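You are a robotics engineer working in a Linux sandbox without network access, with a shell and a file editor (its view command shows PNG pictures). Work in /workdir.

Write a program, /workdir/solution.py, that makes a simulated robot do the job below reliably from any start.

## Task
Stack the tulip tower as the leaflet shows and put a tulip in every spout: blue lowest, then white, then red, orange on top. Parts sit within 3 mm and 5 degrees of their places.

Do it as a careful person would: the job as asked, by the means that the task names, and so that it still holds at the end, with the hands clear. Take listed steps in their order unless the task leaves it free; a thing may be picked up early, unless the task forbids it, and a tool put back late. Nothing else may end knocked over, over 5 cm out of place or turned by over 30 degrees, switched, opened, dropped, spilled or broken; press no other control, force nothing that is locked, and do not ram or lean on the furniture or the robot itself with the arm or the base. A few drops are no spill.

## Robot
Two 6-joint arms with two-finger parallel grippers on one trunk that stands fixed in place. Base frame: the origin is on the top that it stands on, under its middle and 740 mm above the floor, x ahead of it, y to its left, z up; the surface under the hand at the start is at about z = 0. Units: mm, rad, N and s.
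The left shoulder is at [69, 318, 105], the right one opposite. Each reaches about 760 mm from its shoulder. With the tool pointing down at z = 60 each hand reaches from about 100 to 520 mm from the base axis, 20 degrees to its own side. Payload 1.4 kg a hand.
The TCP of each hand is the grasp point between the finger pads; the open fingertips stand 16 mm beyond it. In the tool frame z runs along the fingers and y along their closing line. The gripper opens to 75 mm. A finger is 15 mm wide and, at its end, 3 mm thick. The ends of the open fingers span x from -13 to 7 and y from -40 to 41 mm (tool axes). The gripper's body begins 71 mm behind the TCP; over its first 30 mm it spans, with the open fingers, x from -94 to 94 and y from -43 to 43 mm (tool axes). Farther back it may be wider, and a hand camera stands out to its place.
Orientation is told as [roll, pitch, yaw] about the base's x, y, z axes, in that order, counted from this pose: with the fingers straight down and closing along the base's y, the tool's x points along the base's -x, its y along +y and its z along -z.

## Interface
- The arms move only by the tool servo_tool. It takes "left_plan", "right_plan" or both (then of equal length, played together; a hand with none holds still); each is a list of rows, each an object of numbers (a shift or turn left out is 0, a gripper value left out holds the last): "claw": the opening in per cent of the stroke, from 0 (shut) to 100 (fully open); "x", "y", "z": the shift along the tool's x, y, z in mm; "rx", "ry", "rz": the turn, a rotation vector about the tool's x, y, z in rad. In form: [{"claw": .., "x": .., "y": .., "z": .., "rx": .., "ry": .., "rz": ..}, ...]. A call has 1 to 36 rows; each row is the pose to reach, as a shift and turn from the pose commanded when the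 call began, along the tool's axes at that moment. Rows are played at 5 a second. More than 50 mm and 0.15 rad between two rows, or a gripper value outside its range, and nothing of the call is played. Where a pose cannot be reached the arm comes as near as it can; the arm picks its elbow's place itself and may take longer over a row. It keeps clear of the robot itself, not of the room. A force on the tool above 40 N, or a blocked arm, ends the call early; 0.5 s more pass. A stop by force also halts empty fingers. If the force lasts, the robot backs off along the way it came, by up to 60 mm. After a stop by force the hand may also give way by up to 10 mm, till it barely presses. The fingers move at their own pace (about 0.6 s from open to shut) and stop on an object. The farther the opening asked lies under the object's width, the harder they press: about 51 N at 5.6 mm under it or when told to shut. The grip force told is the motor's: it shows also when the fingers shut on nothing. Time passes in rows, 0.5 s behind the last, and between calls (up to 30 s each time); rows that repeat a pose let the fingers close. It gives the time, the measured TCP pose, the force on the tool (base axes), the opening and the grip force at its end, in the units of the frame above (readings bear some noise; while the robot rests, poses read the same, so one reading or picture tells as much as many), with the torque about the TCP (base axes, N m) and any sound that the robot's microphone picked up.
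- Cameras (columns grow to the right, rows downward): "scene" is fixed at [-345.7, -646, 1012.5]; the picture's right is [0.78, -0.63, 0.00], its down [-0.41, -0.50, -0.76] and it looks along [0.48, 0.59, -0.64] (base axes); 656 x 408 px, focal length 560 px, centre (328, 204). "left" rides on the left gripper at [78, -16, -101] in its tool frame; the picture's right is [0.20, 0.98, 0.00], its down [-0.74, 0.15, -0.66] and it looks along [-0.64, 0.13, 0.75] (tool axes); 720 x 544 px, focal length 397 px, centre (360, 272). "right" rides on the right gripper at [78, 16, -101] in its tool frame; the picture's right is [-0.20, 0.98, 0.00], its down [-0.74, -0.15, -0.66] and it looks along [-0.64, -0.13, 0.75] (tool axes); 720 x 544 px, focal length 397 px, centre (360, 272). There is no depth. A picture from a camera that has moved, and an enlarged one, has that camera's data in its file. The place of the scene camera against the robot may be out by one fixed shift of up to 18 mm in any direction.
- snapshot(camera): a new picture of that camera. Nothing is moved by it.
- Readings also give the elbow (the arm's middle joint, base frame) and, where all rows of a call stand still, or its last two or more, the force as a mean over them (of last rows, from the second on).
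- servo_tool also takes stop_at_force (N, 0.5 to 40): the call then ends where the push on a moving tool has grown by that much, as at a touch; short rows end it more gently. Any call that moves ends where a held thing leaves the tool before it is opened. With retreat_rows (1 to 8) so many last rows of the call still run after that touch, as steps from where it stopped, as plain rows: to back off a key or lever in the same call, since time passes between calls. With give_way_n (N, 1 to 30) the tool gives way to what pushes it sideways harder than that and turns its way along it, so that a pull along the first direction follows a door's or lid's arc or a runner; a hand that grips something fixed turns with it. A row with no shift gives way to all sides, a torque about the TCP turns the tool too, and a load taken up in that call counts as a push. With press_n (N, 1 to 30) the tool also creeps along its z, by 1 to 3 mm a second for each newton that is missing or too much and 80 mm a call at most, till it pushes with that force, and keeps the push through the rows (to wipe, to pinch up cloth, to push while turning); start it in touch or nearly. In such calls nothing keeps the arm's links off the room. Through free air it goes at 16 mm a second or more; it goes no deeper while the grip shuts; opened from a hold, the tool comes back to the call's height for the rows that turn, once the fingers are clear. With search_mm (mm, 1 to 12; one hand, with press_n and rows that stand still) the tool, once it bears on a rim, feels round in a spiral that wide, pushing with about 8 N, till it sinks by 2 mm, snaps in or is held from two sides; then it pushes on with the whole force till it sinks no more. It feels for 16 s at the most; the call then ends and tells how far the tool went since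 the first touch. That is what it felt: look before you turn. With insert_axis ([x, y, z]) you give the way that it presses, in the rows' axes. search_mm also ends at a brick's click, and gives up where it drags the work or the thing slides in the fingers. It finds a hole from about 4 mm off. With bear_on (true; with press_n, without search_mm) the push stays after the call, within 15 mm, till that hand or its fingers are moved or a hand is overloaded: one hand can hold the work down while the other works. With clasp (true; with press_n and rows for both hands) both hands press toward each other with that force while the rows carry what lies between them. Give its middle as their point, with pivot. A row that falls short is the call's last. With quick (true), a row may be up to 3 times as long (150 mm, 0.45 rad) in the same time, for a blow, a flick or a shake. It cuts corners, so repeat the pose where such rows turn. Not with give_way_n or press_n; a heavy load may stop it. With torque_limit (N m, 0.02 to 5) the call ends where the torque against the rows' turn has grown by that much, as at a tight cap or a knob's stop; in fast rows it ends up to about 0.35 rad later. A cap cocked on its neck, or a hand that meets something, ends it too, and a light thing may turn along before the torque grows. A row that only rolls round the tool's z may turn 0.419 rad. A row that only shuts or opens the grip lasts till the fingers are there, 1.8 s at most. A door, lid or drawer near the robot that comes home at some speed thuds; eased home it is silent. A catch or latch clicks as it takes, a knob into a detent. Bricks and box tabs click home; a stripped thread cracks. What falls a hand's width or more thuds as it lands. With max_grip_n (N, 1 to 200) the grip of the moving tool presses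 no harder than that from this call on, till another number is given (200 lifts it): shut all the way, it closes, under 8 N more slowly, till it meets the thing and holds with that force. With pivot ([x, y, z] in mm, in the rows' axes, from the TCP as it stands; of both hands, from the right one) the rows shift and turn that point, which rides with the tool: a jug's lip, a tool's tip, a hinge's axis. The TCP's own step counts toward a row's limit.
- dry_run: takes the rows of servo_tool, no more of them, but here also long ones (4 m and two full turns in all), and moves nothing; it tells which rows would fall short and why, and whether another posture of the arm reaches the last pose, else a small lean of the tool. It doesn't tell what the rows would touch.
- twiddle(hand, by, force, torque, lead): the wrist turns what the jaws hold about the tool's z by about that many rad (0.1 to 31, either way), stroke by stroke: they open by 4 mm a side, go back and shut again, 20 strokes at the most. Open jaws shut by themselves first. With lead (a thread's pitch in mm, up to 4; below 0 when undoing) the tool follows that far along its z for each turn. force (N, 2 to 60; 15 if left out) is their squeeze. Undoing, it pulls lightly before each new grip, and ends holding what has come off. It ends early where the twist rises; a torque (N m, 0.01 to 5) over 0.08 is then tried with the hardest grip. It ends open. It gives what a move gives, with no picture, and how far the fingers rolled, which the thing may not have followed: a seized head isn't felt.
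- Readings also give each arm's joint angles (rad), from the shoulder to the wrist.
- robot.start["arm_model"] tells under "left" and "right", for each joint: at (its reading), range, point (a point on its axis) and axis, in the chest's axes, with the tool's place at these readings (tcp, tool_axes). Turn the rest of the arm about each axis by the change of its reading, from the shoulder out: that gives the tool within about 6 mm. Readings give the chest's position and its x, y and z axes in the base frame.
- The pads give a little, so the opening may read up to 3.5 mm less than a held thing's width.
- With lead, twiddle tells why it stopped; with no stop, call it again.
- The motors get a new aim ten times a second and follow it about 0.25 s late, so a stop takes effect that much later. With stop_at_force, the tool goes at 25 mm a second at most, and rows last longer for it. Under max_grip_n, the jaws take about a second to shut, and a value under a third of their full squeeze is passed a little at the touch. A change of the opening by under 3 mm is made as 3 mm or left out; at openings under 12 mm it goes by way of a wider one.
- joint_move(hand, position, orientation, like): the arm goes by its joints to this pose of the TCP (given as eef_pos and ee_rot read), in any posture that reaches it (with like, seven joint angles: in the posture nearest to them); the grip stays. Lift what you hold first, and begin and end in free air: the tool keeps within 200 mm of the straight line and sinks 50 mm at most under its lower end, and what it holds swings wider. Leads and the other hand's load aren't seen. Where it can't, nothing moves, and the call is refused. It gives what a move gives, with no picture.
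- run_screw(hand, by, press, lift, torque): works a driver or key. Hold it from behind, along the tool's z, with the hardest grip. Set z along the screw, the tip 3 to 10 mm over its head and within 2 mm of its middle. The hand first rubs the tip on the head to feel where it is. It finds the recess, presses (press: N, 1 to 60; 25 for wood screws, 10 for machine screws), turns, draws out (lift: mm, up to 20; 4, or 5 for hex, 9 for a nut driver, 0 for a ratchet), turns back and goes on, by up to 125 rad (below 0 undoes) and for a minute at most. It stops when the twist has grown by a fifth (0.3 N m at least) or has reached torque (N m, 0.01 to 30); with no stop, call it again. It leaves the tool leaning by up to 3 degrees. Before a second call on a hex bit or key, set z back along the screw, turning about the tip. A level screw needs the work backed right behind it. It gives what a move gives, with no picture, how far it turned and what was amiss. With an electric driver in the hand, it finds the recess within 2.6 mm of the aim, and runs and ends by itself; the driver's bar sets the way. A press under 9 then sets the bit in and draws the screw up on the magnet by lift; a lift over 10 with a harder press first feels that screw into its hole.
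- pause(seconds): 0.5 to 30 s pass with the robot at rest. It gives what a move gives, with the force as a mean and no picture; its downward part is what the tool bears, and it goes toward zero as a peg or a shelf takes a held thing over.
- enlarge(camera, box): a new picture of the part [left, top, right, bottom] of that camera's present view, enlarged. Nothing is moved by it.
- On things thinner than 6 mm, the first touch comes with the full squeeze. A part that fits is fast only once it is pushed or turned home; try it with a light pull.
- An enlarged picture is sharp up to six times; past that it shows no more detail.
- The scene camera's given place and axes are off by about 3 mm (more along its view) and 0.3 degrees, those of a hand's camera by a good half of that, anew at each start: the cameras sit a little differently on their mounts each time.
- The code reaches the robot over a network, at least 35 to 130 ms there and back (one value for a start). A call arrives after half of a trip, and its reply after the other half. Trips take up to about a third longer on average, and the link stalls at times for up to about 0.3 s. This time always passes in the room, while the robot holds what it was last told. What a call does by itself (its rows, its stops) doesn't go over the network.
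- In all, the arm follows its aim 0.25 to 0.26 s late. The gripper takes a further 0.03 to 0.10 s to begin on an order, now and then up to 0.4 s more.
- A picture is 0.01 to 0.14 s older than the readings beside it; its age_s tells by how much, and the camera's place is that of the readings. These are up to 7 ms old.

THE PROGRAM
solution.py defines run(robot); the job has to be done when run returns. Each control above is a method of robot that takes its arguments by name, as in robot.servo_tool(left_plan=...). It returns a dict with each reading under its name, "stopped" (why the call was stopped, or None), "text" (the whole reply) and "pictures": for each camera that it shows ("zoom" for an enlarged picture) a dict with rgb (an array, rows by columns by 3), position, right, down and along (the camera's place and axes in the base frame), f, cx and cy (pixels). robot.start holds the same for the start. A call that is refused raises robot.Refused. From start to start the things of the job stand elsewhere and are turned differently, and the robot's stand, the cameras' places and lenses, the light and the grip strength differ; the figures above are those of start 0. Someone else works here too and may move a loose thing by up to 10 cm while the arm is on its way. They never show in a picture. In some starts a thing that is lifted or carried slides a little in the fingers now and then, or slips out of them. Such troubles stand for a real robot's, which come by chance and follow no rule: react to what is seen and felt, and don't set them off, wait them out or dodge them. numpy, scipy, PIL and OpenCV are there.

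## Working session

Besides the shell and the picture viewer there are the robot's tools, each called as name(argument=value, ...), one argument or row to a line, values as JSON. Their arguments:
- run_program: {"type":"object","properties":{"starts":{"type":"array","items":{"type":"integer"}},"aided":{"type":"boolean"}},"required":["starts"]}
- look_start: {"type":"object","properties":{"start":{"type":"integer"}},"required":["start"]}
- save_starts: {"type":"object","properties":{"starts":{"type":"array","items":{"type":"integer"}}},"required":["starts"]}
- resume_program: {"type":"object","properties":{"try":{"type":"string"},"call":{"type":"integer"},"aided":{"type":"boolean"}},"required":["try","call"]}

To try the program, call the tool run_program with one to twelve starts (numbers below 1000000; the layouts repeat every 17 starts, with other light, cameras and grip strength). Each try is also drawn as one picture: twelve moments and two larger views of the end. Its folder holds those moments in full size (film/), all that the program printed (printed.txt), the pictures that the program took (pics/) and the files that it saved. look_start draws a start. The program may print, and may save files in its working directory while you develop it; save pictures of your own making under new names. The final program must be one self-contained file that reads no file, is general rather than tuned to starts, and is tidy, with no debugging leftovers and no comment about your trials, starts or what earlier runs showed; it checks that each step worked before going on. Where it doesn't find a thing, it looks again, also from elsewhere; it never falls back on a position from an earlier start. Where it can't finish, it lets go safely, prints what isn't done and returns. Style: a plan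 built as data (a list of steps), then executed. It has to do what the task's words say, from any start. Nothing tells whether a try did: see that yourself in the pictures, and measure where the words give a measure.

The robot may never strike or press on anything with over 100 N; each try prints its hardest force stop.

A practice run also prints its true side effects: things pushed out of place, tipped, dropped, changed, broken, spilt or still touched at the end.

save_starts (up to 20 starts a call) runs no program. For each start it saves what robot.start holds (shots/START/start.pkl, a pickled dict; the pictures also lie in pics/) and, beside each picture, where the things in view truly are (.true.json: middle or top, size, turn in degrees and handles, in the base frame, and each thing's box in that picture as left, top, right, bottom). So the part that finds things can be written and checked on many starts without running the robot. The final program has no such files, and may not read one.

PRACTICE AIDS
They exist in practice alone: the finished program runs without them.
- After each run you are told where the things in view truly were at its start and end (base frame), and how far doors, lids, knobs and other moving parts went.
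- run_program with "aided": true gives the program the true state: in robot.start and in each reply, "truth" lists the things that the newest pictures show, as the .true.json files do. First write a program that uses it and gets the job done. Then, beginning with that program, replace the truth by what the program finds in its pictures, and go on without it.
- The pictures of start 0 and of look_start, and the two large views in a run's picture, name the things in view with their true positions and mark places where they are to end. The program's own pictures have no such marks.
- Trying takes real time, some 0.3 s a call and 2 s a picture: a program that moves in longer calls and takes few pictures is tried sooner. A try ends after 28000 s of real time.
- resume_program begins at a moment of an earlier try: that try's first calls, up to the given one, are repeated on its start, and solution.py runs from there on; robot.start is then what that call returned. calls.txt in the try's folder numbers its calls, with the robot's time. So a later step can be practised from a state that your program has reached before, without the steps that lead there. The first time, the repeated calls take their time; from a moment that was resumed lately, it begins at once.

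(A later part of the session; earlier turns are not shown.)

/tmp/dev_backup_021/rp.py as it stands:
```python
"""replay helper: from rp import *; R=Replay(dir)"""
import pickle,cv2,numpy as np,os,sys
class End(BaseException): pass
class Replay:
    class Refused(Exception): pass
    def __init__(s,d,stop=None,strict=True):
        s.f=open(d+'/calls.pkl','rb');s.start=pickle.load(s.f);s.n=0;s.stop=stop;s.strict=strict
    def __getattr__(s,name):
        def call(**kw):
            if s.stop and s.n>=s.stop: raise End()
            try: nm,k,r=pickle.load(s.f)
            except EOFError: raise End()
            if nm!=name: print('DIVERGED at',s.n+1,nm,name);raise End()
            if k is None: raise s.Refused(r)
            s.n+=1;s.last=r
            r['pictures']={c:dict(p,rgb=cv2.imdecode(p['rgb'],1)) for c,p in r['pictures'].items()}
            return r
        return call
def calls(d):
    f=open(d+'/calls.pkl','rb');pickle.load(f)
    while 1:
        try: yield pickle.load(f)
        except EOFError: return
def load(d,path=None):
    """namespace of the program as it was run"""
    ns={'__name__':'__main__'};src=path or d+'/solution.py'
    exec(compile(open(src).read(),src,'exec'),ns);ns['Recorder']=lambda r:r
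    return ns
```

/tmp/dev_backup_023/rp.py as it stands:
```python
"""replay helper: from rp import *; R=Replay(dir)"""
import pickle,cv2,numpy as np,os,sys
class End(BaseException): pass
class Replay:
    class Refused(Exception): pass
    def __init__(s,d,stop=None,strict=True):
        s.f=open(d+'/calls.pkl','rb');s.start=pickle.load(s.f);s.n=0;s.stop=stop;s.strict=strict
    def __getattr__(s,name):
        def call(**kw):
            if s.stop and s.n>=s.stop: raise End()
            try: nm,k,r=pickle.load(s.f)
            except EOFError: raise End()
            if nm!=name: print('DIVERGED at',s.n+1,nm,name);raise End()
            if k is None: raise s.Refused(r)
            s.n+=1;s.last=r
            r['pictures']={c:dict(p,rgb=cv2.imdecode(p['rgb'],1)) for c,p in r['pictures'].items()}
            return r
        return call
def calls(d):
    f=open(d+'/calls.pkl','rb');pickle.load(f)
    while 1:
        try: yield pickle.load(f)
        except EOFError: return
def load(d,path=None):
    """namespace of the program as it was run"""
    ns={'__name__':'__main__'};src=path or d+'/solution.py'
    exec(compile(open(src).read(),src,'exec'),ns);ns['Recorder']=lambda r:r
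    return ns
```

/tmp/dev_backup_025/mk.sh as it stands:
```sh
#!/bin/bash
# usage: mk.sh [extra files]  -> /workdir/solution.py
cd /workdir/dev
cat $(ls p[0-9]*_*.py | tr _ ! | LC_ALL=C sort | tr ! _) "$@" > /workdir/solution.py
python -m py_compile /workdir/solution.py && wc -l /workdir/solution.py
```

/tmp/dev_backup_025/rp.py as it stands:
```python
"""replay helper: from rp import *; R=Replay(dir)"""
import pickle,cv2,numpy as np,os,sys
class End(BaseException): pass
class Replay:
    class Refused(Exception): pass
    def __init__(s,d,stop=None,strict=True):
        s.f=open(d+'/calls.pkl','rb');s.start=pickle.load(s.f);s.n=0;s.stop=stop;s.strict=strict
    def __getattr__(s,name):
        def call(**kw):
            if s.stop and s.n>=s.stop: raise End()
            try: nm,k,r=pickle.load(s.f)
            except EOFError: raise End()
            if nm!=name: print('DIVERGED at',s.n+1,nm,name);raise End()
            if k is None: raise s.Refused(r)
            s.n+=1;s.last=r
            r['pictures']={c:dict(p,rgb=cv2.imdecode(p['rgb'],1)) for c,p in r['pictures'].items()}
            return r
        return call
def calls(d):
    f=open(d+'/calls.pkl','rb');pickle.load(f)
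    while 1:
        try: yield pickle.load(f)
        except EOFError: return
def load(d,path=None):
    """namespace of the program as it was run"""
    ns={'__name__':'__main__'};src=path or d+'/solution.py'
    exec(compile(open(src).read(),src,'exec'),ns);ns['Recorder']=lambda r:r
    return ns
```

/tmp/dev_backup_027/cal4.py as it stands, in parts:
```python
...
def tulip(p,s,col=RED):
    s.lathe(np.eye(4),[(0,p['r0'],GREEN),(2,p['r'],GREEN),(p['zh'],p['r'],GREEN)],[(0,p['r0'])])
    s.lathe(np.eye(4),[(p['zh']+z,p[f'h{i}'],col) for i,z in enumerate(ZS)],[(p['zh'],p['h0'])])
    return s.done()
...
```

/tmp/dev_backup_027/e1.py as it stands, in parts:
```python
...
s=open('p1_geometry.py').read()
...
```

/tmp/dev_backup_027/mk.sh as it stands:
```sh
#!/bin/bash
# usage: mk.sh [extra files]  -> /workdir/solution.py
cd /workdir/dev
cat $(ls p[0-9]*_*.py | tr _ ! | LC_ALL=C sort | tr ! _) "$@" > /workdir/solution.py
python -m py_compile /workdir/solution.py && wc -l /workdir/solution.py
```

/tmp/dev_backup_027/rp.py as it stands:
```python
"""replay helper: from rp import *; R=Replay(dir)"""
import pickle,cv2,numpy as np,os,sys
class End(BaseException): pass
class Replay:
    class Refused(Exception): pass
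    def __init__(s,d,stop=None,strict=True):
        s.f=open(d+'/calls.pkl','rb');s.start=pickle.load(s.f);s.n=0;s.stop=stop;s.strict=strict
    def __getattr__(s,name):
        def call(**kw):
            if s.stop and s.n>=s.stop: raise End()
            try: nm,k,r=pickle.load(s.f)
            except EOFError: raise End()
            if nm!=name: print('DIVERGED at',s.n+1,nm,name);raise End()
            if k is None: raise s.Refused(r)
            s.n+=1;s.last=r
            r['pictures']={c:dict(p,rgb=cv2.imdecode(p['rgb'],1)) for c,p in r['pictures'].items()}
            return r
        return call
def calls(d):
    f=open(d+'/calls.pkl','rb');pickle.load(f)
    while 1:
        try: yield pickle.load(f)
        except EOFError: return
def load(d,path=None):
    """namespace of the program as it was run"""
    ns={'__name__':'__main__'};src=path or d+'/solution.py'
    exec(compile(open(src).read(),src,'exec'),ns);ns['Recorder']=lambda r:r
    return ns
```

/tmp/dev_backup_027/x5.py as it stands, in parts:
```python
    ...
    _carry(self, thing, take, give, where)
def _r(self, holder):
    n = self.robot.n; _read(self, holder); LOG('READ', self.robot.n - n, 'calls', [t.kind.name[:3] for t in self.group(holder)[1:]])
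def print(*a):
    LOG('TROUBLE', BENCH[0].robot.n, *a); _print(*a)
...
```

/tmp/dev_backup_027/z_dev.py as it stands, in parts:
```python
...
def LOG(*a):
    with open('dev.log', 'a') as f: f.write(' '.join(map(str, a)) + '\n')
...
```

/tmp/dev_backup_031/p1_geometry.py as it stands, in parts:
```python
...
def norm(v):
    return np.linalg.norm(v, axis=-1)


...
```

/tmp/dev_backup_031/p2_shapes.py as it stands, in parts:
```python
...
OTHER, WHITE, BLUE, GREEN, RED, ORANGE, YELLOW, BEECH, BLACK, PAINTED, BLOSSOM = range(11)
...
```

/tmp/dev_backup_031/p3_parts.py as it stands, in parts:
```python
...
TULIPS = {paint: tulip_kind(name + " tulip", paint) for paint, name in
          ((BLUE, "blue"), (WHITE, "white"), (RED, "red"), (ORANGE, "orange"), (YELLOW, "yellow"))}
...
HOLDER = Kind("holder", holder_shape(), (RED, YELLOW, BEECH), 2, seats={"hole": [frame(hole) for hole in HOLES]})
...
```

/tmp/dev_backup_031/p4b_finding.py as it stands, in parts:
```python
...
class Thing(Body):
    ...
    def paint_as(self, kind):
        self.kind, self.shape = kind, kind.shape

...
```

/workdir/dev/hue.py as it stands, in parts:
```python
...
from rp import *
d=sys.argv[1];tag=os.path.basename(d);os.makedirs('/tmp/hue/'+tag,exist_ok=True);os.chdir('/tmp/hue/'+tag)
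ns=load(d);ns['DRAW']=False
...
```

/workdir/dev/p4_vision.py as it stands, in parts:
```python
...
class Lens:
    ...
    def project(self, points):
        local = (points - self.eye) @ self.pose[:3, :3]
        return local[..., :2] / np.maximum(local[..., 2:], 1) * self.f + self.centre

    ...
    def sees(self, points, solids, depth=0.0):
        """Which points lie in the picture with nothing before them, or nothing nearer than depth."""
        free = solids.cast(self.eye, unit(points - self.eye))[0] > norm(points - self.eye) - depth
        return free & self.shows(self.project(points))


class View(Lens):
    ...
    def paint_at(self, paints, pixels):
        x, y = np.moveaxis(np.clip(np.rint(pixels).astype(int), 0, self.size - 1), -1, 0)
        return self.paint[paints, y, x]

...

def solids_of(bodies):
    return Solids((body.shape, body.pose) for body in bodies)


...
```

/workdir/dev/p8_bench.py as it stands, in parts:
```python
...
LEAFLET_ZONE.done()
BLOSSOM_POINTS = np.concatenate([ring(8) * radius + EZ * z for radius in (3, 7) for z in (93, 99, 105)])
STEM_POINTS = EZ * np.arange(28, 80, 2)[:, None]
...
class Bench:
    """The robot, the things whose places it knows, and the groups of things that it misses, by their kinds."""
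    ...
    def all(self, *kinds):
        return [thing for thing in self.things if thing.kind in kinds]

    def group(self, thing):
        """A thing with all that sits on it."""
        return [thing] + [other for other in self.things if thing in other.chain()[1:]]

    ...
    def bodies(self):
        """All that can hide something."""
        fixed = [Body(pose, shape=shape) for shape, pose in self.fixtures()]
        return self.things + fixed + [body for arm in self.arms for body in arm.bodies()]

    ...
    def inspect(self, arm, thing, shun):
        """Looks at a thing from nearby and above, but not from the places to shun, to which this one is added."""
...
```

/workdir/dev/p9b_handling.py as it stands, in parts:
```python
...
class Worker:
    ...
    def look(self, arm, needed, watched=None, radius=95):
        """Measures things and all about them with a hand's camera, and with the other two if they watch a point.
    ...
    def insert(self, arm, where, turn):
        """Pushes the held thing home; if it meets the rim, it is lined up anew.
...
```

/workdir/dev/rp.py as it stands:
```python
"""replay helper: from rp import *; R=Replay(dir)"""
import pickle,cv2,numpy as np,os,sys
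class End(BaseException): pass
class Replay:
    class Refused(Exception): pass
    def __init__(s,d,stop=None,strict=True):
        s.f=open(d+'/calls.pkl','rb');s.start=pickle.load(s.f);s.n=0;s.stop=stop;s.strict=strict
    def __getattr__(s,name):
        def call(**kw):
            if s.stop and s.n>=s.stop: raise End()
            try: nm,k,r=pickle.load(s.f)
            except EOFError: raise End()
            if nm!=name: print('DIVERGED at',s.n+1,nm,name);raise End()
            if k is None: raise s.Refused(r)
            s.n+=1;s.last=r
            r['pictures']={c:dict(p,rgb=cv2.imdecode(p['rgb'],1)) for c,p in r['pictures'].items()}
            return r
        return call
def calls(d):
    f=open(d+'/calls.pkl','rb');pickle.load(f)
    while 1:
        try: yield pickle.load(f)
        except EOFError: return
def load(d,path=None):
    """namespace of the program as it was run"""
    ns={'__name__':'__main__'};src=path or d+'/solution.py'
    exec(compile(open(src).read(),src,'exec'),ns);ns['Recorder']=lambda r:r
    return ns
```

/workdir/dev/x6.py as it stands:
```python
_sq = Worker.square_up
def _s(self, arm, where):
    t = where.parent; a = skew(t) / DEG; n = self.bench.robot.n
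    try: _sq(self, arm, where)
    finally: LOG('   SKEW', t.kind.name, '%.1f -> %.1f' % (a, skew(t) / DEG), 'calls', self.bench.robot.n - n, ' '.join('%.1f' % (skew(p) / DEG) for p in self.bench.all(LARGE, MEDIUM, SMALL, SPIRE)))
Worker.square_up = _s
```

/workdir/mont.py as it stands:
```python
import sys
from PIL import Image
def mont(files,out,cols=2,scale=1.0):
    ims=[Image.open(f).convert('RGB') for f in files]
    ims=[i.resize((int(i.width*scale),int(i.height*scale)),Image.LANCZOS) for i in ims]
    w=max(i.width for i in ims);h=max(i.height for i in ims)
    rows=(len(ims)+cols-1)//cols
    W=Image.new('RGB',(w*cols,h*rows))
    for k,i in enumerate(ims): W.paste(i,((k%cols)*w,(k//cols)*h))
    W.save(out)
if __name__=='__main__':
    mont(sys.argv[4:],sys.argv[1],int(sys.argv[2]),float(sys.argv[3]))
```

```bash
cd /workdir/dev; sed -i 's/^def _r(self, holder):/def _r(self, holder, *a):/; s/_read(self, holder); LOG/_read(self, holder, *a); LOG/' x5.py
cat > x8.py <<'E'
_stock = Bench.take_stock
def _mislabel(self):
    _stock(self)
    code = int(abs(self.robot.start['pictures']['scene']['position'][0]) * 10)
    if code % 2:
        a, b = ((BLUE, WHITE), (RED, YELLOW))[code // 2 % 2]
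        swap = {TULIPS[a]: TULIPS[b], TULIPS[b]: TULIPS[a]}
        for t in self.group(self.all(HOLDER)[code // 4 % 2])[1:]: t.paint_as(swap.get(t.kind, t.kind))
        LOG('INJECT swap', a, b)
Bench.take_stock = _mislabel
E
./mk.sh z_dev.py x5.py x6.py x8.py; export OMP_NUM_THREADS=1 OPENBLAS_NUM_THREADS=1; cd /tmp/smoke; rm -rf *; timeout 500 python /tmp/smoke.py /workdir/runs/030_start238 130; tail -5 dev.log | cut -c1-200
```

```text
2417 /workdir/solution.py
DIVERGED at 81 servo_tool joint_move
end at 80
hello
  fit 20 call 72 l:0.79/713 | spire:0.71/86 | spire [ 0.2 -0.2  0. ] [ 0.  -0.   0.7] 0.3s 
  fit 21 call 74 l:0.78/626 | spire:0.70/86 0.3s 
  fit 22 call 76 l:0.75/570 | spire:0.71/86 0.3s 
END cpu 64 real 64
TROUBLE 80 hello
```

run_program(
  starts=[257,260,261,262,263,264,265,266,267,268,269,270],
  aided=false,
)

```text
start 257: the program ran to its end; ended at 1284 s after 737 calls; force stops 0; side effects: none; picture: runs/032_start257/film.png
truly, at the start (base frame, mm): large tower tier middle [151.0, 444.0, 29.0], turned -150.0 degrees; medium tower tier middle [435.0, 570.0, 29.0], turned 47.0 degrees; small tower tier middle [438.0, 201.0, 29.0], turned -93.0 degrees; blue wooden tulip middle [183.0, 621.0, 66.0], turned -93.0 degrees; blue wooden tulip middle [263.0, 13.0, 66.0], turned -84.0 degrees; blue wooden tulip middle [273.0, 571.0, 66.0], turned -93.0 degrees; blue wooden tulip middle [222.0, -37.0, 66.0], turned -84.0 degrees; white wooden tulip middle [227.0, 573.0, 66.0], turned -93.0 degrees; white wooden tulip middle [171.0, 3.0, 66.0], turned -84.0 degrees; white wooden tulip middle [321.0, 615.0, 66.0], turned -93.0 degrees; white wooden tulip middle [313.0, -28.0, 66.0], turned -84.0 degrees; red wooden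 tulip middle [275.0, 617.0, 66.0], turned -93.0 degrees; red wooden tulip middle [171.0, -43.0, 66.0], turned -84.0 degrees; red wooden tulip middle [319.0, 569.0, 66.0], turned -93.0 degrees; red wooden tulip middle [217.0, 8.0, 66.0], turned -84.0 degrees; orange wooden tulip middle [303.0, 18.0, 66.0], turned -84.0 degrees
truly, at the end (base frame, mm): large tower tier middle [290.0, 300.0, 80.0], turned 91.0 degrees; medium tower tier middle [289.0, 300.0, 130.0], turned 1.0 degrees; small tower tier middle [289.0, 300.0, 180.0], turned -90.0 degrees; tower spire middle [288.0, 300.0, 236.0], turned 0.0 degrees; blue wooden tulip middle [346.0, 358.0, 117.0], turned -96.0 degrees; blue wooden tulip middle [237.0, 246.0, 167.0], turned -1.0 degrees; blue wooden tulip middle [231.0, 356.0, 117.0], turned -116.0 degrees; blue wooden tulip middle [343.0, 248.0, 167.0], turned -5.0 degrees; white wooden tulip middle [341.0, 355.0, 167.0], turned -133.0 degrees; white wooden tulip middle [348.0, 244.0, 117.0], turned -92.0 degrees; white wooden tulip middle [235.0, 352.0, 167.0], turned -110.0 degrees; white wooden tulip middle [234.0, 242.0, 117.0], turned -21.0 degrees; red wooden tulip middle [240.0, 349.0, 217.0], turned -2.0 degrees; red wooden tulip middle [338.0, 251.0, 217.0], turned -85.0 degrees; red wooden tulip middle [338.0, 349.0, 217.0], turned -96.0 degrees; red wooden tulip middle [240.0, 251.0, 217.0], turned -59.0 degrees
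Trying again, as the medium tier is not where it was.
The tower is stacked, with a tulip in every spout.

start 260: the simulator could not run this start; take another

start 261: the program ran to its end; ended at 1226 s after 700 calls; force stops 0; side effects: none; picture: runs/032_start261/film.png
truly, at the start (base frame, mm): large tower tier middle [172.0, 170.0, 29.0], turned -77.0 degrees; medium tower tier middle [445.0, 408.0, 29.0], turned -77.0 degrees; small tower tier middle [386.0, 622.0, 29.0], turned -52.0 degrees; tower spire middle [219.0, 18.0, 35.0], turned -69.0 degrees; blue wooden tulip middle [161.0, 449.0, 66.0], turned -76.0 degrees; blue wooden tulip middle [426.0, -148.0, 66.0], turned -88.0 degrees; blue wooden tulip middle [262.0, 426.0, 66.0], turned -76.0 degrees; blue wooden tulip middle [382.0, -196.0, 66.0], turned -88.0 degrees; white wooden tulip middle [217.0, 415.0, 66.0], turned -76.0 degrees; white wooden tulip middle [334.0, -152.0, 66.0], turned -88.0 degrees; white wooden tulip middle [295.0, 482.0, 66.0], turned -76.0 degrees; white wooden tulip middle [474.0, -192.0, 66.0], turned -88.0 degrees; red wooden tulip middle [251.0, 471.0, 66.0], turned -76.0 degrees; red wooden tulip middle [331.0, -198.0, 66.0], turned -88.0 degrees; red wooden tulip middle [306.0, 437.0, 66.0], turned -76.0 degrees; red wooden tulip middle [380.0, -150.0, 66.0], turned -88.0 degrees
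truly, at the end (base frame, mm): large tower tier middle [340.0, 149.0, 80.0], turned -90.0 degrees; medium tower tier middle [341.0, 149.0, 130.0], turned -91.0 degrees; small tower tier middle [341.0, 150.0, 180.0], turned -90.0 degrees; tower spire middle [342.0, 149.0, 236.0], turned 1.0 degrees; blue wooden tulip middle [284.0, 207.0, 117.0], turned -93.0 degrees; blue wooden tulip middle [283.0, 92.0, 117.0], turned -27.0 degrees; blue wooden tulip middle [398.0, 206.0, 117.0], turned -97.0 degrees; blue wooden tulip middle [398.0, 92.0, 117.0], turned -84.0 degrees; white wooden tulip middle [395.0, 201.0, 167.0], turned -142.0 degrees; white wooden tulip middle [393.0, 95.0, 167.0], turned -70.0 degrees; white wooden tulip middle [289.0, 204.0, 167.0], turned -125.0 degrees; white wooden tulip middle [287.0, 97.0, 167.0], turned -28.0 degrees; red wooden tulip middle [292.0, 198.0, 217.0], turned -117.0 degrees; red wooden tulip middle [390.0, 100.0, 217.0], turned -50.0 degrees; red wooden tulip middle [390.0, 199.0, 217.0], turned -91.0 degrees; red wooden tulip middle [292.0, 101.0, 217.0], turned -39.0 degrees
The tower is stacked, with a tulip in every spout.

start 262: the program ran to its end; ended at 1349 s after 751 calls; force stops 0; side effects: none; picture: runs/032_start262/film.png
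truly, at the start (base frame, mm): large tower tier middle [193.0, 143.0, 29.0], turned -20.0 degrees; medium tower tier middle [229.0, 457.0, 29.0], turned 39.0 degrees; small tower tier middle [114.0, 457.0, 31.0], turned -137.0 degrees; tower spire middle [122.0, -141.0, 35.0], turned -133.0 degrees; blue wooden tulip middle [129.0, 626.0, 66.0], turned -97.0 degrees; blue wooden tulip middle [306.0, 10.0, 66.0], turned -91.0 degrees; blue wooden tulip middle [214.0, 569.0, 66.0], turned -97.0 degrees; blue wooden tulip middle [259.0, -35.0, 66.0], turned -91.0 degrees; white wooden tulip middle [169.0, 575.0, 66.0], turned -97.0 degrees; white wooden tulip middle [214.0, 12.0, 66.0], turned -91.0 degrees; white wooden tulip middle [266.0, 609.0, 66.0], turned -97.0 degrees; white wooden tulip middle [351.0, -36.0, 66.0], turned -91.0 degrees; red wooden tulip middle [220.0, 615.0, 66.0], turned -97.0 degrees; red wooden tulip middle [208.0, -34.0, 66.0], turned -91.0 degrees; red wooden tulip middle [260.0, 563.0, 66.0], turned -97.0 degrees; red wooden tulip middle [260.0, 11.0, 66.0], turned -91.0 degrees
truly, at the end (base frame, mm): large tower tier middle [240.0, 300.0, 80.0], turned 0.0 degrees; medium tower tier middle [240.0, 301.0, 130.0], turned 0.0 degrees; small tower tier middle [240.0, 301.0, 180.0], turned -90.0 degrees; tower spire middle [240.0, 301.0, 236.0], turned -90.0 degrees; blue wooden tulip middle [297.0, 356.0, 117.0], turned -97.0 degrees; blue wooden tulip middle [296.0, 243.0, 118.0], turned -136.0 degrees; blue wooden tulip middle [183.0, 358.0, 117.0], turned -93.0 degrees; blue wooden tulip middle [183.0, 243.0, 117.0], turned -88.0 degrees; white wooden tulip middle [293.0, 353.0, 167.0], turned -140.0 degrees; white wooden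 tulip middle [293.0, 248.0, 167.0], turned -116.0 degrees; white wooden tulip middle [187.0, 354.0, 167.0], turned -93.0 degrees; white wooden tulip middle [187.0, 247.0, 167.0], turned -87.0 degrees; red wooden tulip middle [289.0, 351.0, 217.0], turned 153.0 degrees; red wooden tulip middle [192.0, 252.0, 217.0], turned -56.0 degrees; red wooden tulip middle [191.0, 350.0, 217.0], turned -100.0 degrees; red wooden tulip middle [290.0, 253.0, 217.0], turned -84.0 degrees
Trying again, as the left arm stopped: it fell short.
Trying again, as no clear way for the left arm.
Trying again, as the red tulip shows in another colour.
The tower is stacked, with a tulip in every spout.

start 263: the program ran to its end; ended at 1362 s after 776 calls; force stops 0; side effects: none; picture: runs/032_start263/film.png
truly, at the start (base frame, mm): large tower tier middle [414.0, 108.0, 29.0], turned 171.0 degrees; medium tower tier middle [441.0, 420.0, 29.0], turned -82.0 degrees; small tower tier middle [198.0, 298.0, 29.0], turned 164.0 degrees; tower spire middle [172.0, 197.0, 35.0], turned -1.0 degrees; blue wooden tulip middle [175.0, 540.0, 66.0], turned -109.0 degrees; blue wooden tulip middle [256.0, 45.0, 66.0], turned -79.0 degrees; blue wooden tulip middle [247.0, 467.0, 66.0], turned -109.0 degrees; blue wooden tulip middle [220.0, -9.0, 66.0], turned -79.0 degrees; white wooden tulip middle [203.0, 482.0, 66.0], turned -109.0 degrees; white wooden tulip middle [165.0, 27.0, 66.0], turned -79.0 degrees; white wooden tulip middle [305.0, 496.0, 66.0], turned -109.0 degrees; white wooden tulip middle [310.0, 9.0, 66.0], turned -79.0 degrees; red wooden tulip middle [262.0, 510.0, 66.0], turned -109.0 degrees; red wooden tulip middle [170.0, -19.0, 66.0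], turned -79.0 degrees; red wooden tulip middle [291.0, 452.0, 66.0], turned -109.0 degrees; red wooden tulip middle [211.0, 36.0, 66.0], turned -79.0 degrees
truly, at the end (base frame, mm): large tower tier middle [339.0, 250.0, 80.0], turned 180.0 degrees; medium tower tier middle [340.0, 250.0, 130.0], turned -91.0 degrees; small tower tier middle [340.0, 251.0, 180.0], turned -180.0 degrees; tower spire middle [341.0, 251.0, 236.0], turned 90.0 degrees; blue wooden tulip middle [283.0, 307.0, 117.0], turned 173.0 degrees; blue wooden tulip middle [397.0, 306.0, 117.0], turned -3.0 degrees; blue wooden tulip middle [282.0, 193.0, 117.0], turned 117.0 degrees; blue wooden tulip middle [397.0, 193.0, 117.0], turned -146.0 degrees; white wooden tulip middle [393.0, 303.0, 167.0], turned -171.0 degrees; white wooden tulip middle [392.0, 197.0, 167.0], turned -16.0 degrees; white wooden tulip middle [287.0, 303.0, 167.0], turned -84.0 degrees; white wooden tulip middle [286.0, 197.0, 167.0], turned -29.0 degrees; red wooden tulip middle [291.0, 300.0, 217.0], turned -95.0 degrees; red wooden tulip middle [389.0, 202.0, 217.0], turned -90.0 degrees; red wooden tulip middle [389.0, 300.0, 217.0], turned -123.0 degrees; red wooden tulip middle [291.0, 202.0, 217.0], turned -63.0 degrees
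Trying again, as the small tier is not where it was.
Trying again, as the grip on the spire is amiss.
Trying again, as the grip on the spire is amiss.
Trying again, as the spire is not where it was.
The tower is stacked, with a tulip in every spout.

start 264: the program ran to its end; ended at 1232 s after 696 calls; force stops 0; side effects: none; picture: runs/032_start264/film.png
truly, at the start (base frame, mm): large tower tier middle [270.0, -49.0, 29.0], turned -36.0 degrees; medium tower tier middle [544.0, 420.0, 29.0], turned -116.0 degrees; small tower tier middle [371.0, 337.0, 29.0], turned -107.0 degrees; tower spire middle [161.0, 216.0, 35.0], turned -96.0 degrees; blue wooden tulip middle [241.0, 486.0, 66.0], turned -57.0 degrees; blue wooden tulip middle [385.0, -169.0, 66.0], turned -95.0 degrees; blue wooden tulip middle [341.0, 492.0, 65.0], turned -39.0 degrees; blue wooden tulip middle [335.0, -211.0, 66.0], turned -95.0 degrees; white wooden tulip middle [305.0, 473.0, 66.0], turned -57.0 degrees; white wooden tulip middle [293.0, -161.0, 66.0], turned -95.0 degrees; white wooden tulip middle [357.0, 561.0, 66.0], turned -57.0 degrees; white wooden tulip middle [427.0, -219.0, 66.0], turned -95.0 degrees; red wooden tulip middle [318.0, 536.0, 66.0], turned -57.0 degrees; red wooden tulip middle [284.0, -207.0, 66.0], turned -95.0 degrees; red wooden tulip middle [382.0, 523.0, 66.0], turned -57.0 degrees; red wooden tulip middle [339.0, -165.0, 66.0], turned -95.0 degrees
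truly, at the end (base frame, mm): large tower tier middle [340.0, 151.0, 80.0], turned 0.0 degrees; medium tower tier middle [340.0, 151.0, 130.0], turned -91.0 degrees; small tower tier middle [340.0, 151.0, 180.0], turned -90.0 degrees; tower spire middle [339.0, 151.0, 236.0], turned -90.0 degrees; blue wooden tulip middle [283.0, 208.0, 117.0], turned -93.0 degrees; blue wooden tulip middle [283.0, 94.0, 117.0], turned -27.0 degrees; blue wooden tulip middle [397.0, 207.0, 117.0], turned -63.0 degrees; blue wooden tulip middle [397.0, 94.0, 117.0], turned -84.0 degrees; white wooden tulip middle [287.0, 205.0, 167.0], turned -41.0 degrees; white wooden tulip middle [286.0, 98.0, 167.0], turned -28.0 degrees; white wooden tulip middle [394.0, 202.0, 167.0], turned -64.0 degrees; white wooden tulip middle [392.0, 97.0, 167.0], turned -118.0 degrees; red wooden tulip middle [291.0, 200.0, 217.0], turned -99.0 degrees; red wooden tulip middle [389.0, 102.0, 217.0], turned -42.0 degrees; red wooden tulip middle [389.0, 199.0, 217.0], turned -97.0 degrees; red wooden tulip middle [291.0, 102.0, 217.0], turned -48.0 degrees
Trying again, as the small tier is not where it was.
The tower is stacked, with a tulip in every spout.

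start 265: the program ran to its end; ended at 1153 s after 668 calls; force stops 0; side effects: none; picture: runs/032_start265/film.png
truly, at the start (base frame, mm): large tower tier middle [267.0, -217.0, 29.0], turned -83.0 degrees; medium tower tier middle [449.0, 87.0, 29.0], turned -66.0 degrees; small tower tier middle [170.0, 71.0, 29.0], turned -4.0 degrees; tower spire middle [369.0, -200.0, 35.0], turned -29.0 degrees; blue wooden tulip middle [371.0, 284.0, 66.0], turned -60.0 degrees; blue wooden tulip middle [413.0, -383.0, 65.0], turned -64.0 degrees; blue wooden tulip middle [473.0, 290.0, 66.0], turned -60.0 degrees; blue wooden tulip middle [373.0, -433.0, 66.0], turned -82.0 degrees; white wooden tulip middle [434.0, 267.0, 66.0], turned -60.0 degrees; white wooden tulip middle [321.0, -394.0, 66.0], turned -82.0 degrees; white wooden tulip middle [490.0, 353.0, 66.0], turned -60.0 degrees; white wooden tulip middle [464.0, -421.0, 66.0], turned -82.0 degrees; red wooden tulip middle [452.0, 326.0, 65.0], turned -79.0 degrees; red wooden tulip middle [323.0, -440.0, 66.0], turned -82.0 degrees; red wooden tulip middle [513.0, 313.0, 66.0], turned -60.0 degrees; red wooden tulip middle [367.0, -388.0, 66.0], turned -82.0 degrees
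truly, at the end (base frame, mm): large tower tier middle [341.0, -51.0, 80.0], turned -90.0 degrees; medium tower tier middle [342.0, -50.0, 130.0], turned -90.0 degrees; small tower tier middle [342.0, -50.0, 180.0], turned -90.0 degrees; tower spire middle [342.0, -50.0, 236.0], turned -90.0 degrees; blue wooden tulip middle [398.0, 6.0, 117.0], turned -63.0 degrees; blue wooden tulip middle [398.0, -108.0, 117.0], turned -50.0 degrees; blue wooden tulip middle [284.0, 7.0, 117.0], turned -51.0 degrees; blue wooden tulip middle [283.0, -107.0, 117.0], turned -62.0 degrees; white wooden tulip middle [289.0, 3.0, 167.0], turned -91.0 degrees; white wooden tulip middle [395.0, -103.0, 167.0], turned -84.0 degrees; white wooden tulip middle [395.0, 3.0, 167.0], turned -160.0 degrees; white wooden tulip middle [289.0, -104.0, 167.0], turned -27.0 degrees; red wooden tulip middle [293.0, -1.0, 217.0], turned -143.0 degrees; red wooden tulip middle [392.0, -98.0, 217.0], turned 3.0 degrees; red wooden tulip middle [392.0, -1.0, 217.0], turned -97.0 degrees; red wooden tulip middle [293.0, -98.0, 217.0], turned -35.0 degrees
Trying again, as the blue tulip shows in another colour.
The tower is stacked, with a tulip in every spout.

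start 266: the program ran to its end; ended at 1177 s after 670 calls; force stops 0; side effects: none; picture: runs/032_start266/film.png
truly, at the start (base frame, mm): large tower tier middle [183.0, -41.0, 29.0], turned -93.0 degrees; medium tower tier middle [339.0, 197.0, 29.0], turned 2.0 degrees; small tower tier middle [163.0, 119.0, 29.0], turned -69.0 degrees; tower spire middle [457.0, -58.0, 35.0], turned 78.0 degrees; blue wooden tulip middle [323.0, 407.0, 66.0], turned -85.0 degrees; blue wooden tulip middle [457.0, -225.0, 66.0], turned -121.0 degrees; blue wooden tulip middle [419.0, 369.0, 66.0], turned -85.0 degrees; blue wooden tulip middle [389.0, -238.0, 66.0], turned -122.0 degrees; white wooden tulip middle [373.0, 365.0, 66.0], turned -85.0 degrees; white wooden tulip middle [378.0, -178.0, 66.0], turned -121.0 degrees; white wooden tulip middle [461.0, 419.0, 66.0], turned -85.0 degrees; white wooden tulip middle [473.0, -288.0, 66.0], turned -121.0 degrees; red wooden tulip middle [415.0, 415.0, 66.0], turned -85.0 degrees; red wooden tulip middle [350.0, -215.0, 66.0], turned -121.0 degrees; red wooden tulip middle [465.0, 373.0, 66.0], turned -85.0 degrees; red wooden tulip middle [418.0, -202.0, 66.0], turned -121.0 degrees
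truly, at the end (base frame, mm): large tower tier middle [340.0, 49.0, 80.0], turned 0.0 degrees; medium tower tier middle [341.0, 49.0, 130.0], turned 0.0 degrees; small tower tier middle [342.0, 49.0, 180.0], turned -90.0 degrees; tower spire middle [341.0, 49.0, 236.0], turned 180.0 degrees; blue wooden tulip middle [284.0, 107.0, 117.0], turned -125.0 degrees; blue wooden tulip middle [283.0, -7.0, 117.0], turned -35.0 degrees; blue wooden tulip middle [397.0, 107.0, 117.0], turned -88.0 degrees; blue wooden tulip middle [397.0, -8.0, 117.0], turned -93.0 degrees; white wooden tulip middle [288.0, 102.0, 167.0], turned -97.0 degrees; white wooden tulip middle [287.0, -4.0, 167.0], turned -97.0 degrees; white wooden tulip middle [395.0, 101.0, 167.0], turned -63.0 degrees; white wooden tulip middle [393.0, -5.0, 167.0], turned -125.0 degrees; red wooden tulip middle [293.0, 98.0, 217.0], turned -148.0 degrees; red wooden tulip middle [293.0, 0.0, 217.0], turned -88.0 degrees; red wooden tulip middle [391.0, 98.0, 217.0], turned -161.0 degrees; red wooden tulip middle [391.0, 0.0, 217.0], turned -82.0 degrees
The tower is stacked, with a tulip in every spout.

start 267: the program ran to its end; ended at 1202 s after 675 calls; force stops 0; side effects: none; picture: runs/032_start267/film.png
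truly, at the start (base frame, mm): large tower tier middle [191.0, 144.0, 29.0], turned 2.0 degrees; medium tower tier middle [487.0, 447.0, 29.0], turned -9.0 degrees; small tower tier middle [500.0, 298.0, 29.0], turned 61.0 degrees; tower spire middle [265.0, 40.0, 35.0], turned 154.0 degrees; blue wooden tulip middle [167.0, 450.0, 66.0], turned -74.0 degrees; blue wooden tulip middle [308.0, -125.0, 66.0], turned -99.0 degrees; blue wooden tulip middle [268.0, 431.0, 66.0], turned -74.0 degrees; blue wooden tulip middle [255.0, -163.0, 66.0], turned -99.0 degrees; white wooden tulip middle [224.0, 418.0, 66.0], turned -74.0 degrees; white wooden tulip middle [217.0, -110.0, 66.0], turned -99.0 degrees; white wooden tulip middle [299.0, 488.0, 66.0], turned -74.0 degrees; white wooden tulip middle [346.0, -177.0, 66.0], turned -99.0 degrees; red wooden tulip middle [255.0, 475.0, 66.0], turned -74.0 degrees; red wooden tulip middle [205.0, -155.0, 66.0], turned -99.0 degrees; red wooden tulip middle [312.0, 444.0, 66.0], turned -74.0 degrees; red wooden tulip middle [263.0, -117.0, 66.0], turned -99.0 degrees
truly, at the end (base frame, mm): large tower tier middle [339.0, 199.0, 80.0], turned 90.0 degrees; medium tower tier middle [339.0, 200.0, 130.0], turned 0.0 degrees; small tower tier middle [339.0, 200.0, 180.0], turned 90.0 degrees; tower spire middle [339.0, 200.0, 236.0], turned -180.0 degrees; blue wooden tulip middle [396.0, 257.0, 117.0], turned -88.0 degrees; blue wooden tulip middle [282.0, 142.0, 117.0], turned -27.0 degrees; blue wooden tulip middle [283.0, 257.0, 117.0], turned -93.0 degrees; blue wooden tulip middle [396.0, 142.0, 117.0], turned -63.0 degrees; white wooden tulip middle [286.0, 253.0, 167.0], turned -93.0 degrees; white wooden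 tulip middle [393.0, 147.0, 167.0], turned -117.0 degrees; white wooden tulip middle [392.0, 252.0, 167.0], turned -63.0 degrees; white wooden tulip middle [286.0, 147.0, 167.0], turned -34.0 degrees; red wooden tulip middle [290.0, 249.0, 217.0], turned -92.0 degrees; red wooden tulip middle [290.0, 151.0, 217.0], turned -69.0 degrees; red wooden tulip middle [388.0, 249.0, 217.0], turned -96.0 degrees; red wooden tulip middle [388.0, 151.0, 217.0], turned -91.0 degrees
Trying again, as the red tulip shows in another colour.
The tower is stacked, with a tulip in every spout.

start 268: the program ran to its end; ended at 1396 s after 732 calls; force stops 0; side effects: none; picture: runs/032_start268/film.png
truly, at the start (base frame, mm): large tower tier middle [252.0, 33.0, 29.0], turned -9.0 degrees; medium tower tier middle [372.0, 356.0, 29.0], turned -46.0 degrees; small tower tier middle [190.0, 384.0, 29.0], turned -168.0 degrees; tower spire middle [176.0, -80.0, 35.0], turned -92.0 degrees; blue wooden tulip middle [284.0, 544.0, 66.0], turned -84.0 degrees; blue wooden tulip middle [338.0, -77.0, 66.0], turned -75.0 degrees; blue wooden tulip middle [380.0, 508.0, 66.0], turned -84.0 degrees; blue wooden tulip middle [306.0, -134.0, 66.0], turned -75.0 degrees; white wooden tulip middle [334.0, 503.0, 66.0], turned -84.0 degrees; white wooden tulip middle [249.0, -102.0, 66.0], turned -75.0 degrees; white wooden tulip middle [421.0, 559.0, 66.0], turned -84.0 degrees; white wooden tulip middle [395.0, -110.0, 66.0], turned -75.0 degrees; red wooden tulip middle [375.0, 554.0, 66.0], turned -84.0 degrees; red wooden tulip middle [257.0, -147.0, 66.0], turned -75.0 degrees; red wooden tulip middle [426.0, 513.0, 66.0], turned -84.0 degrees; red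 wooden tulip middle [294.0, -90.0, 66.0], turned -75.0 degrees
truly, at the end (base frame, mm): large tower tier middle [290.0, 200.0, 80.0], turned 90.0 degrees; medium tower tier middle [290.0, 201.0, 130.0], turned 1.0 degrees; small tower tier middle [289.0, 201.0, 180.0], turned -179.0 degrees; tower spire middle [288.0, 202.0, 236.0], turned 1.0 degrees; blue wooden tulip middle [347.0, 258.0, 117.0], turned -87.0 degrees; blue wooden tulip middle [233.0, 143.0, 117.0], turned -6.0 degrees; blue wooden tulip middle [380.0, 508.0, 66.0], turned -84.0 degrees; blue wooden tulip middle [348.0, 144.0, 117.0], turned -83.0 degrees; white wooden tulip middle [342.0, 255.0, 167.0], turned -87.0 degrees; white wooden tulip middle [343.0, 148.0, 167.0], turned 2.0 degrees; white wooden tulip middle [233.0, 257.0, 117.0], turned -41.0 degrees; white wooden tulip middle [237.0, 147.0, 167.0], turned -34.0 degrees; red wooden tulip middle [375.0, 554.0, 66.0], turned -84.0 degrees; red wooden tulip middle [257.0, -147.0, 66.0], turned -75.0 degrees; red wooden tulip middle [426.0, 513.0, 66.0], turned -84.0 degrees; orange wooden tulip middle [378.0, -67.0, 66.0], turned -75.0 degrees
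Trying again, as the large tier is not where it was.
Trying again, as the blue tulip shows in another colour.
Trying again, as no white tulip is to be found.
Trying again, as no white tulip is to be found.
Trying again, as no white tulip is to be found.
Trying again, as no white tulip is to be found.
Trying again, as no white tulip is to be found.
Trying again, as no white tulip is to be found.
Trying again, as no white tulip is to be found.
Trying again, as no white tulip is to be found.
Trying again, as no white tulip is to be found.
Trying again, as no white tulip is to be found.
Not done: white tulip in every spout of the medium tier.
Not done: red tulip in every spout of the small tier.
Not done: orange tulip in every spout of the spire.

start 269: the program ran to its end; ended at 1153 s after 640 calls; force stops 0; side effects: none; picture: runs/032_start269/film.png
truly, at the start (base frame, mm): large tower tier middle [167.0, -151.0, 29.0], turned 108.0 degrees; medium tower tier middle [445.0, -324.0, 29.0], turned 20.0 degrees; small tower tier middle [213.0, 192.0, 29.0], turned -63.0 degrees; tower spire middle [434.0, 17.0, 35.0], turned -91.0 degrees; blue wooden tulip middle [326.0, 163.0, 66.0], turned -79.0 degrees; blue wooden tulip middle [397.0, -446.0, 66.0], turned -103.0 degrees; blue wooden tulip middle [425.0, 136.0, 66.0], turned -79.0 degrees; blue wooden tulip middle [342.0, -480.0, 66.0], turned -103.0 degrees; white wooden tulip middle [380.0, 127.0, 66.0], turned -79.0 degrees; white wooden tulip middle [307.0, -425.0, 66.0], turned -103.0 degrees; white wooden tulip middle [461.0, 190.0, 66.0], turned -79.0 degrees; white wooden tulip middle [431.0, -501.0, 66.0], turned -103.0 degrees; red wooden tulip middle [416.0, 181.0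, 66.0], turned -79.0 degrees; red wooden tulip middle [292.0, -469.0, 66.0], turned -103.0 degrees; red wooden tulip middle [470.0, 145.0, 66.0], turned -79.0 degrees; red wooden tulip middle [352.0, -436.0, 66.0], turned -103.0 degrees
truly, at the end (base frame, mm): large tower tier middle [341.0, -151.0, 80.0], turned 90.0 degrees; medium tower tier middle [341.0, -150.0, 130.0], turned 1.0 degrees; small tower tier middle [342.0, -149.0, 180.0], turned -179.0 degrees; tower spire middle [341.0, -149.0, 236.0], turned -89.0 degrees; blue wooden tulip middle [398.0, -93.0, 117.0], turned -63.0 degrees; blue wooden tulip middle [398.0, -208.0, 117.0], turned -92.0 degrees; blue wooden tulip middle [284.0, -93.0, 117.0], turned -153.0 degrees; blue wooden tulip middle [284.0, -208.0, 117.0], turned -96.0 degrees; white wooden tulip middle [288.0, -97.0, 167.0], turned -98.0 degrees; white wooden tulip middle [395.0, -203.0, 167.0], turned -92.0 degrees; white wooden tulip middle [394.0, -96.0, 167.0], turned -140.0 degrees; white wooden tulip middle [289.0, -204.0, 167.0], turned -55.0 degrees; red wooden tulip middle [292.0, -101.0, 217.0], turned -137.0 degrees; red wooden tulip middle [392.0, -197.0, 217.0], turned -82.0 degrees; red wooden tulip middle [391.0, -100.0, 217.0], turned -95.0 degrees; red wooden tulip middle [294.0, -199.0, 217.0], turned -69.0 degrees
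Trying again, as the red tulip shows in another colour.
The tower is stacked, with a tulip in every spout.

start 270: the program ran to its end; ended at 1172 s after 666 calls; force stops 0; side effects: none; picture: runs/032_start270/film.png
truly, at the start (base frame, mm): large tower tier middle [224.0, -104.0, 29.0], turned -26.0 degrees; medium tower tier middle [441.0, 396.0, 29.0], turned -141.0 degrees; small tower tier middle [203.0, 270.0, 29.0], turned 44.0 degrees; tower spire middle [219.0, 70.0, 35.0], turned 165.0 degrees; blue wooden tulip middle [423.0, 78.0, 66.0], turned -58.0 degrees; blue wooden tulip middle [217.0, 446.0, 66.0], turned -127.0 degrees; blue wooden tulip middle [409.0, 15.0, 66.0], turned -58.0 degrees; white wooden tulip middle [345.0, 29.0, 66.0], turned -58.0 degrees; white wooden tulip middle [281.0, 455.0, 66.0], turned -127.0 degrees; white wooden tulip middle [486.0, 64.0, 66.0], turned -58.0 degrees; red wooden tulip middle [245.0, 483.0, 66.0], turned -127.0 degrees; red wooden tulip middle [366.0, -13.0, 66.0], turned -58.0 degrees; red wooden tulip middle [254.0, 418.0, 66.0], turned -127.0 degrees; red wooden tulip middle [384.0, 53.0, 66.0], turned -58.0 degrees; orange wooden tulip middle [458.0, 100.0, 66.0], turned -58.0 degrees; tulip tower plinth middle [340.0, 250.0, 30.0], turned -90.0 degrees
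truly, at the end (base frame, mm): large tower tier middle [340.0, 250.0, 80.0], turned 0.0 degrees; medium tower tier middle [340.0, 250.0, 130.0], turned 180.0 degrees; small tower tier middle [340.0, 250.0, 180.0], turned 2.0 degrees; tower spire middle [339.0, 250.0, 236.0], turned -178.0 degrees; blue wooden tulip middle [283.0, 307.0, 117.0], turned 174.0 degrees; blue wooden tulip middle [397.0, 193.0, 117.0], turned -39.0 degrees; blue wooden tulip middle [397.0, 307.0, 117.0], turned 178.0 degrees; blue wooden tulip middle [283.0, 192.0, 117.0], turned -27.0 degrees; white wooden tulip middle [287.0, 304.0, 167.0], turned -153.0 degrees; white wooden tulip middle [393.0, 197.0, 167.0], turned 2.0 degrees; white wooden tulip middle [393.0, 303.0, 167.0], turned -174.0 degrees; white wooden tulip middle [286.0, 197.0, 167.0], turned -18.0 degrees; red wooden tulip middle [290.0, 298.0, 217.0], turned -151.0 degrees; red wooden tulip middle [390.0, 202.0, 217.0], turned -39.0 degrees; red wooden tulip middle [387.0, 301.0, 217.0], turned -128.0 degrees; red wooden tulip middle [292.0, 200.0, 217.0], turned -32.0 degrees
Trying again, as the medium tier is not where it was.
The tower is stacked, with a tulip in every spout.
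```

```bash
cd /workdir/dev; grep -H INJECT /workdir/runs/032_*/dev.log | cut -d/ -f4-; cat > hue2.py <<'E'
import sys,os,pickle,time,inspect
sys.path.insert(0,'/workdir/dev')
from rp import *
d=sys.argv[1];tag=os.path.basename(d);os.makedirs('/tmp/hue/'+tag,exist_ok=True);os.chdir('/tmp/hue/'+tag)
ns=load(d);ns['DRAW']=False
B=ns['Bench'];old=B.read_tulip;out=open('/tmp/hue/%s.txt'%tag,'w')
def blossom(self,tulip,view):
    solids=ns['solids_of'](self.bodies());pts=ns['place'](tulip.pose,ns['BLOSSOM_POINTS']);pts=pts[view.sees(pts,solids,20)]
    paints=np.array([*ns['TULIPS'],ns['BLACK']]);votes=view.paint_at(paints[:,None],view.project(pts));n=votes.shape[1]
    votes=votes[:-1,(votes[-1]<.5)|(votes[:-1].max(0)>.5)];sh=votes.sum(1)/max(votes.shape[1],1)
    plain=votes.shape[1]>24 and sh.max()>max(.4,3*np.sort(sh)[-2])
    return '%s %d/%d %s'%(ns['TULIPS'][paints[sh.argmax()]].name[:3] if plain else '---',votes.shape[1],n,sh.round(2).tolist())
def spy(self,tulip,view):
    r=old(self,tulip,view)
    if inspect.stack()[1].function=='sight':
        print('sight',self.robot.n,tulip.kind.name[:3],round(float(np.linalg.norm(view.eye-tulip.centre))),r and r.name[:3],blossom(self,tulip,view),file=out,flush=True)
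    return r
B.read_tulip=spy
W=ns['Worker'];look=W.look
def spy2(self,arm,needed,*a):
    fit=look(self,arm,needed,*a)
    if fit and inspect.stack()[1].function=='confirm' and needed[0].kind.is_tulip:
        print('confirm',self.bench.robot.n,needed[0].kind.name[:3],[blossom(self.bench,needed[0],v)[:9] for v in fit.views],file=out,flush=True)
    return fit
W.look=spy2
try: ns['run'](Replay(d))
except End: pass
except BaseException as e: print('ERR',repr(e))
print('END',file=out)
E
export OMP_NUM_THREADS=1 OPENBLAS_NUM_THREADS=1
(ls -d /workdir/runs/032_start2{57,68,61,66,64,70} | xargs -P2 -n1 python hue2.py > /tmp/hue/log2 2>&1 &)
grep -n -B14 -A6 "grip on the spire" /workdir/runs/032_start263/dev.log | cut -c1-190; grep -A16 "spire is not" /workdir/runs/032_start263/dev.log | cut -c1-190
```

```text
032_start257/dev.log:INJECT swap 2 1
032_start262/dev.log:INJECT swap 4 6
032_start265/dev.log:INJECT swap 2 1
032_start267/dev.log:INJECT swap 4 6
032_start268/dev.log:INJECT swap 2 1
032_start269/dev.log:INJECT swap 4 6
94-   misfit [ 2.1 28.2  0.4]
95-  fit 41 call 183 l:0.75/397 r:0.66/526 s:0.74/532 | mediu:0.77/328 small:0.69/792 1.1s 
96-   misfit [ 2.  14.2  0.2]
97-  fit 42 call 187 l:0.76/403 r:0.66/525 s:0.74/530 | mediu:0.77/328 small:0.69/797 1.2s 
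98-   misfit [ 0.5 14.3  0.5]
99-  fit 43 call 191 l:0.77/460 r:0.69/546 s:0.75/534 | mediu:0.78/385 small:0.72/830 1.1s 
100-   misfit [ 0.9 -0.2  0.5]
101-  fit 44 call 196 l:0.78/226 r:0.69/330 s:0.72/316 | small:0.73/345 | small [-0.4  0.8 -0.3] [0.2 0.  0. ] 0.8s 
102-   after arm small tier [ 0.9 -0.3  0.2]
103-ITEM spire left 32 6+4 small tier call 196 cpu 128 real 782
104-  fit 45 call 202 l:0.75/594 | spire:0.50/54 | spire [1.1 0.1 0. ] [-0.  -0.  -0.1] 0.4s 
105-  fit 46 call 204 l:0.66/441 | spire:0.46/68 0.4s 
106-  fit 47 call 206 l:0.69/363 | spire:0.43/68 0.4s 
107-  fit 47 call 206 l:0.71/399 | spire:0.43/68 0.7s AFRESH
108:TROUBLE 209 Trying again, as the grip on the spire is amiss.
109-ITEM spire left 32 10+4 small tier call 209 cpu 131 real 818
110-  fit 48 call 212 l:0.72/503 | spire:0.45/63 0.4s 
111-  fit 49 call 214 l:0.68/417 | spire:0.45/66 0.4s 
112-  fit 50 call 216 l:0.71/364 | spire:0.43/68 0.4s 
113:TROUBLE 219 Trying again, as the grip on the spire is amiss.
114-ITEM spire left 40 16+4 small tier call 219 cpu 134 real 845
115-  fit 51 call 222 l:0.78/700 | spire:0.55/37 0.5s 
116-  fit 52 call 224 l:0.73/582 | spire:0.45/67 0.5s 
117-  fit 53 call 226 l:0.72/462 | spire:0.41/70 0.4s 
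118-  fit 53 REJECTED
119-TROUBLE 227 Trying again, as the spire is not where it was.
TROUBLE 227 Trying again, as the spire is not where it was.
  recognise scene [165. 195.] 0.47 ('spire', array([163.3, 197.5,   0. ]), 0) 0.7s
ITEM spire left 32 1+4 small tier call 231 cpu 140 real 885
  fit 54 call 234 l:0.72/512 | spire:0.63/80 | spire [ 0.2 -1.3  0. ] [-0.   0.   0.3] 0.3s 
  fit 55 call 236 l:0.73/426 | spire:0.66/88 0.3s 
  fit 56 call 238 l:0.67/341 | spire:0.58/94 0.3s 
  fit 57 call 245 l:0.72/490 r:0.71/536 s:0.70/493 | small:0.75/325 spire:0.62/701 1.2s 
   misfit [ 2.  29.1  0.6]
  fit 58 call 249 l:0.75/480 r:0.73/572 s:0.69/479 | small:0.77/364 spire:0.62/662 1.3s 
   misfit [ 0.8 10.9  0.3]
  fit 59 call 253 l:0.77/548 r:0.75/550 s:0.71/492 | small:0.76/359 spire:0.66/671 | spire [-0.  -0.1 -0.3] [ 0.  -0.8  0.1] 1.1s 
   misfit [0.3 0.8 1.6]
  fit 60 call 258 l:0.76/316 r:0.77/458 s:0.73/329 | spire:0.68/324 0.9s 
   after arm spire [0.7 0.4 0.7]
ITEM blue tulip right 50 4+1 large tier call 258 cpu 157 real 993
  fit 61 call 264 r:0.84/860 | holde:0.63/25 | r [ 0.2 -3.1 -1.2] [-0.1 -0.3 -0.3] | holde [0.1 1.4 0.1] [ 0.  -0.   1.1] 0.5s 
  fit 62 call 266 r:0.81/536 | holde:0.60/27 0.5s 
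```

```bash
cd /workdir/runs/032_start263; grep -E "recognise|spire" dev.log | head -24 | cut -c1-200; python - <<'E'
from PIL import Image
import sys
sys.path.insert(0,'/workdir')
from mont import mont
mont(['fits/%03d_left.jpg'%k for k in (45,47,50,53,54,56)],'/tmp/m.png',3,0.66)
E
```

```text
  recognise scene [660. 405.] 0.37 ('leaflet', array([549.4, 327.2,  -6.2]), 6) 0.2s
  recognise scene [612.3 326.8] 0.37 ('leaflet', array([548.6, 325.5,  -6.2]), 6) 0.1s
  recognise scene [465. 465.] 0.29 ('leaflet', array([544.8, 463.4,  -1.2]), 1) 0.1s
  recognise scene [619.6 463.8] 0.37 ('leaflet', array([548.8, 328.2,  -6.3]), 6) 0.1s
  recognise scene [660. 195.] 0.37 ('leaflet', array([549.2, 322.8,  -6.1]), 6) 0.1s
  recognise scene [612.1 322.9] 0.37 ('leaflet', array([548.7, 325.5,  -6.3]), 6) 0.1s
  recognise scene [240. 495.] 0.59 ('holder', array([222.4, 493.9,  -0. ]), 0) 0.8s
  recognise scene [240. -15.] 0.54 ('holder', array([228.6,  20.1,  -0. ]), 0) 0.4s
  recognise scene [435. 420.] 0.74 ('medium tier', array([430.8, 418.3,  -0. ]), 0) 1.5s
  recognise scene [300. 285.] 0.43 ('plinth', array([330.7, 249.9,  -0. ]), 0) 1.1s
  recognise scene [330.7 249.9] 0.43 ('plinth', array([330.4, 250.2,   0. ]), 0) 1.1s
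  recognise scene [210. 300.] 0.50 ('small tier', array([190.3, 297.4,  -0. ]), 0) 1.2s
  recognise scene [315. 285.] 0.43 ('plinth', array([330.5, 249.9,  -0. ]), 0) 0.9s
  recognise scene [330.5 249.9] 0.43 ('plinth', array([330.4, 250.2,   0. ]), 0) 0.9s
  recognise scene [375. 300.] 0.44 ('plinth', array([330. , 249.9,   0. ]), 0) 0.9s
  recognise scene [330.  249.9] 0.43 ('plinth', array([330.4, 250.2,  -0. ]), 0) 0.9s
  recognise scene [255. 285.] 0.22 ('plinth', array([278.8, 250. ,   0. ]), 0) 0.9s
  recognise scene [278.8 250. ] 0.43 ('plinth', array([330.8, 250.2,  -0. ]), 0) 0.9s
  recognise scene [150. 180.] 0.43 ('spire', array([164.3, 196.8,  -0. ]), 0) 0.5s
  recognise scene [164.3 196.8] 0.44 ('spire', array([164. , 196.9,   0. ]), 0) 0.5s
  recognise scene [480.  15.] 0.05 ('spire', array([455.7,  23.7,   0. ]), 0) 0.5s
  recognise scene [ 390. -435.] 0.10 ('spire', array([ 395.2, -452.2,   -0. ]), 0) 0.6s
  recognise scene [ 405. -570.] 0.04 ('large tier', array([ 426.2, -586.6,    0. ]), 0) 0.3s
  recognise scene [ 390. -510.] 0.05 ('large tier', array([ 428.5, -535.8,    0. ]), 0) 0.3s
```

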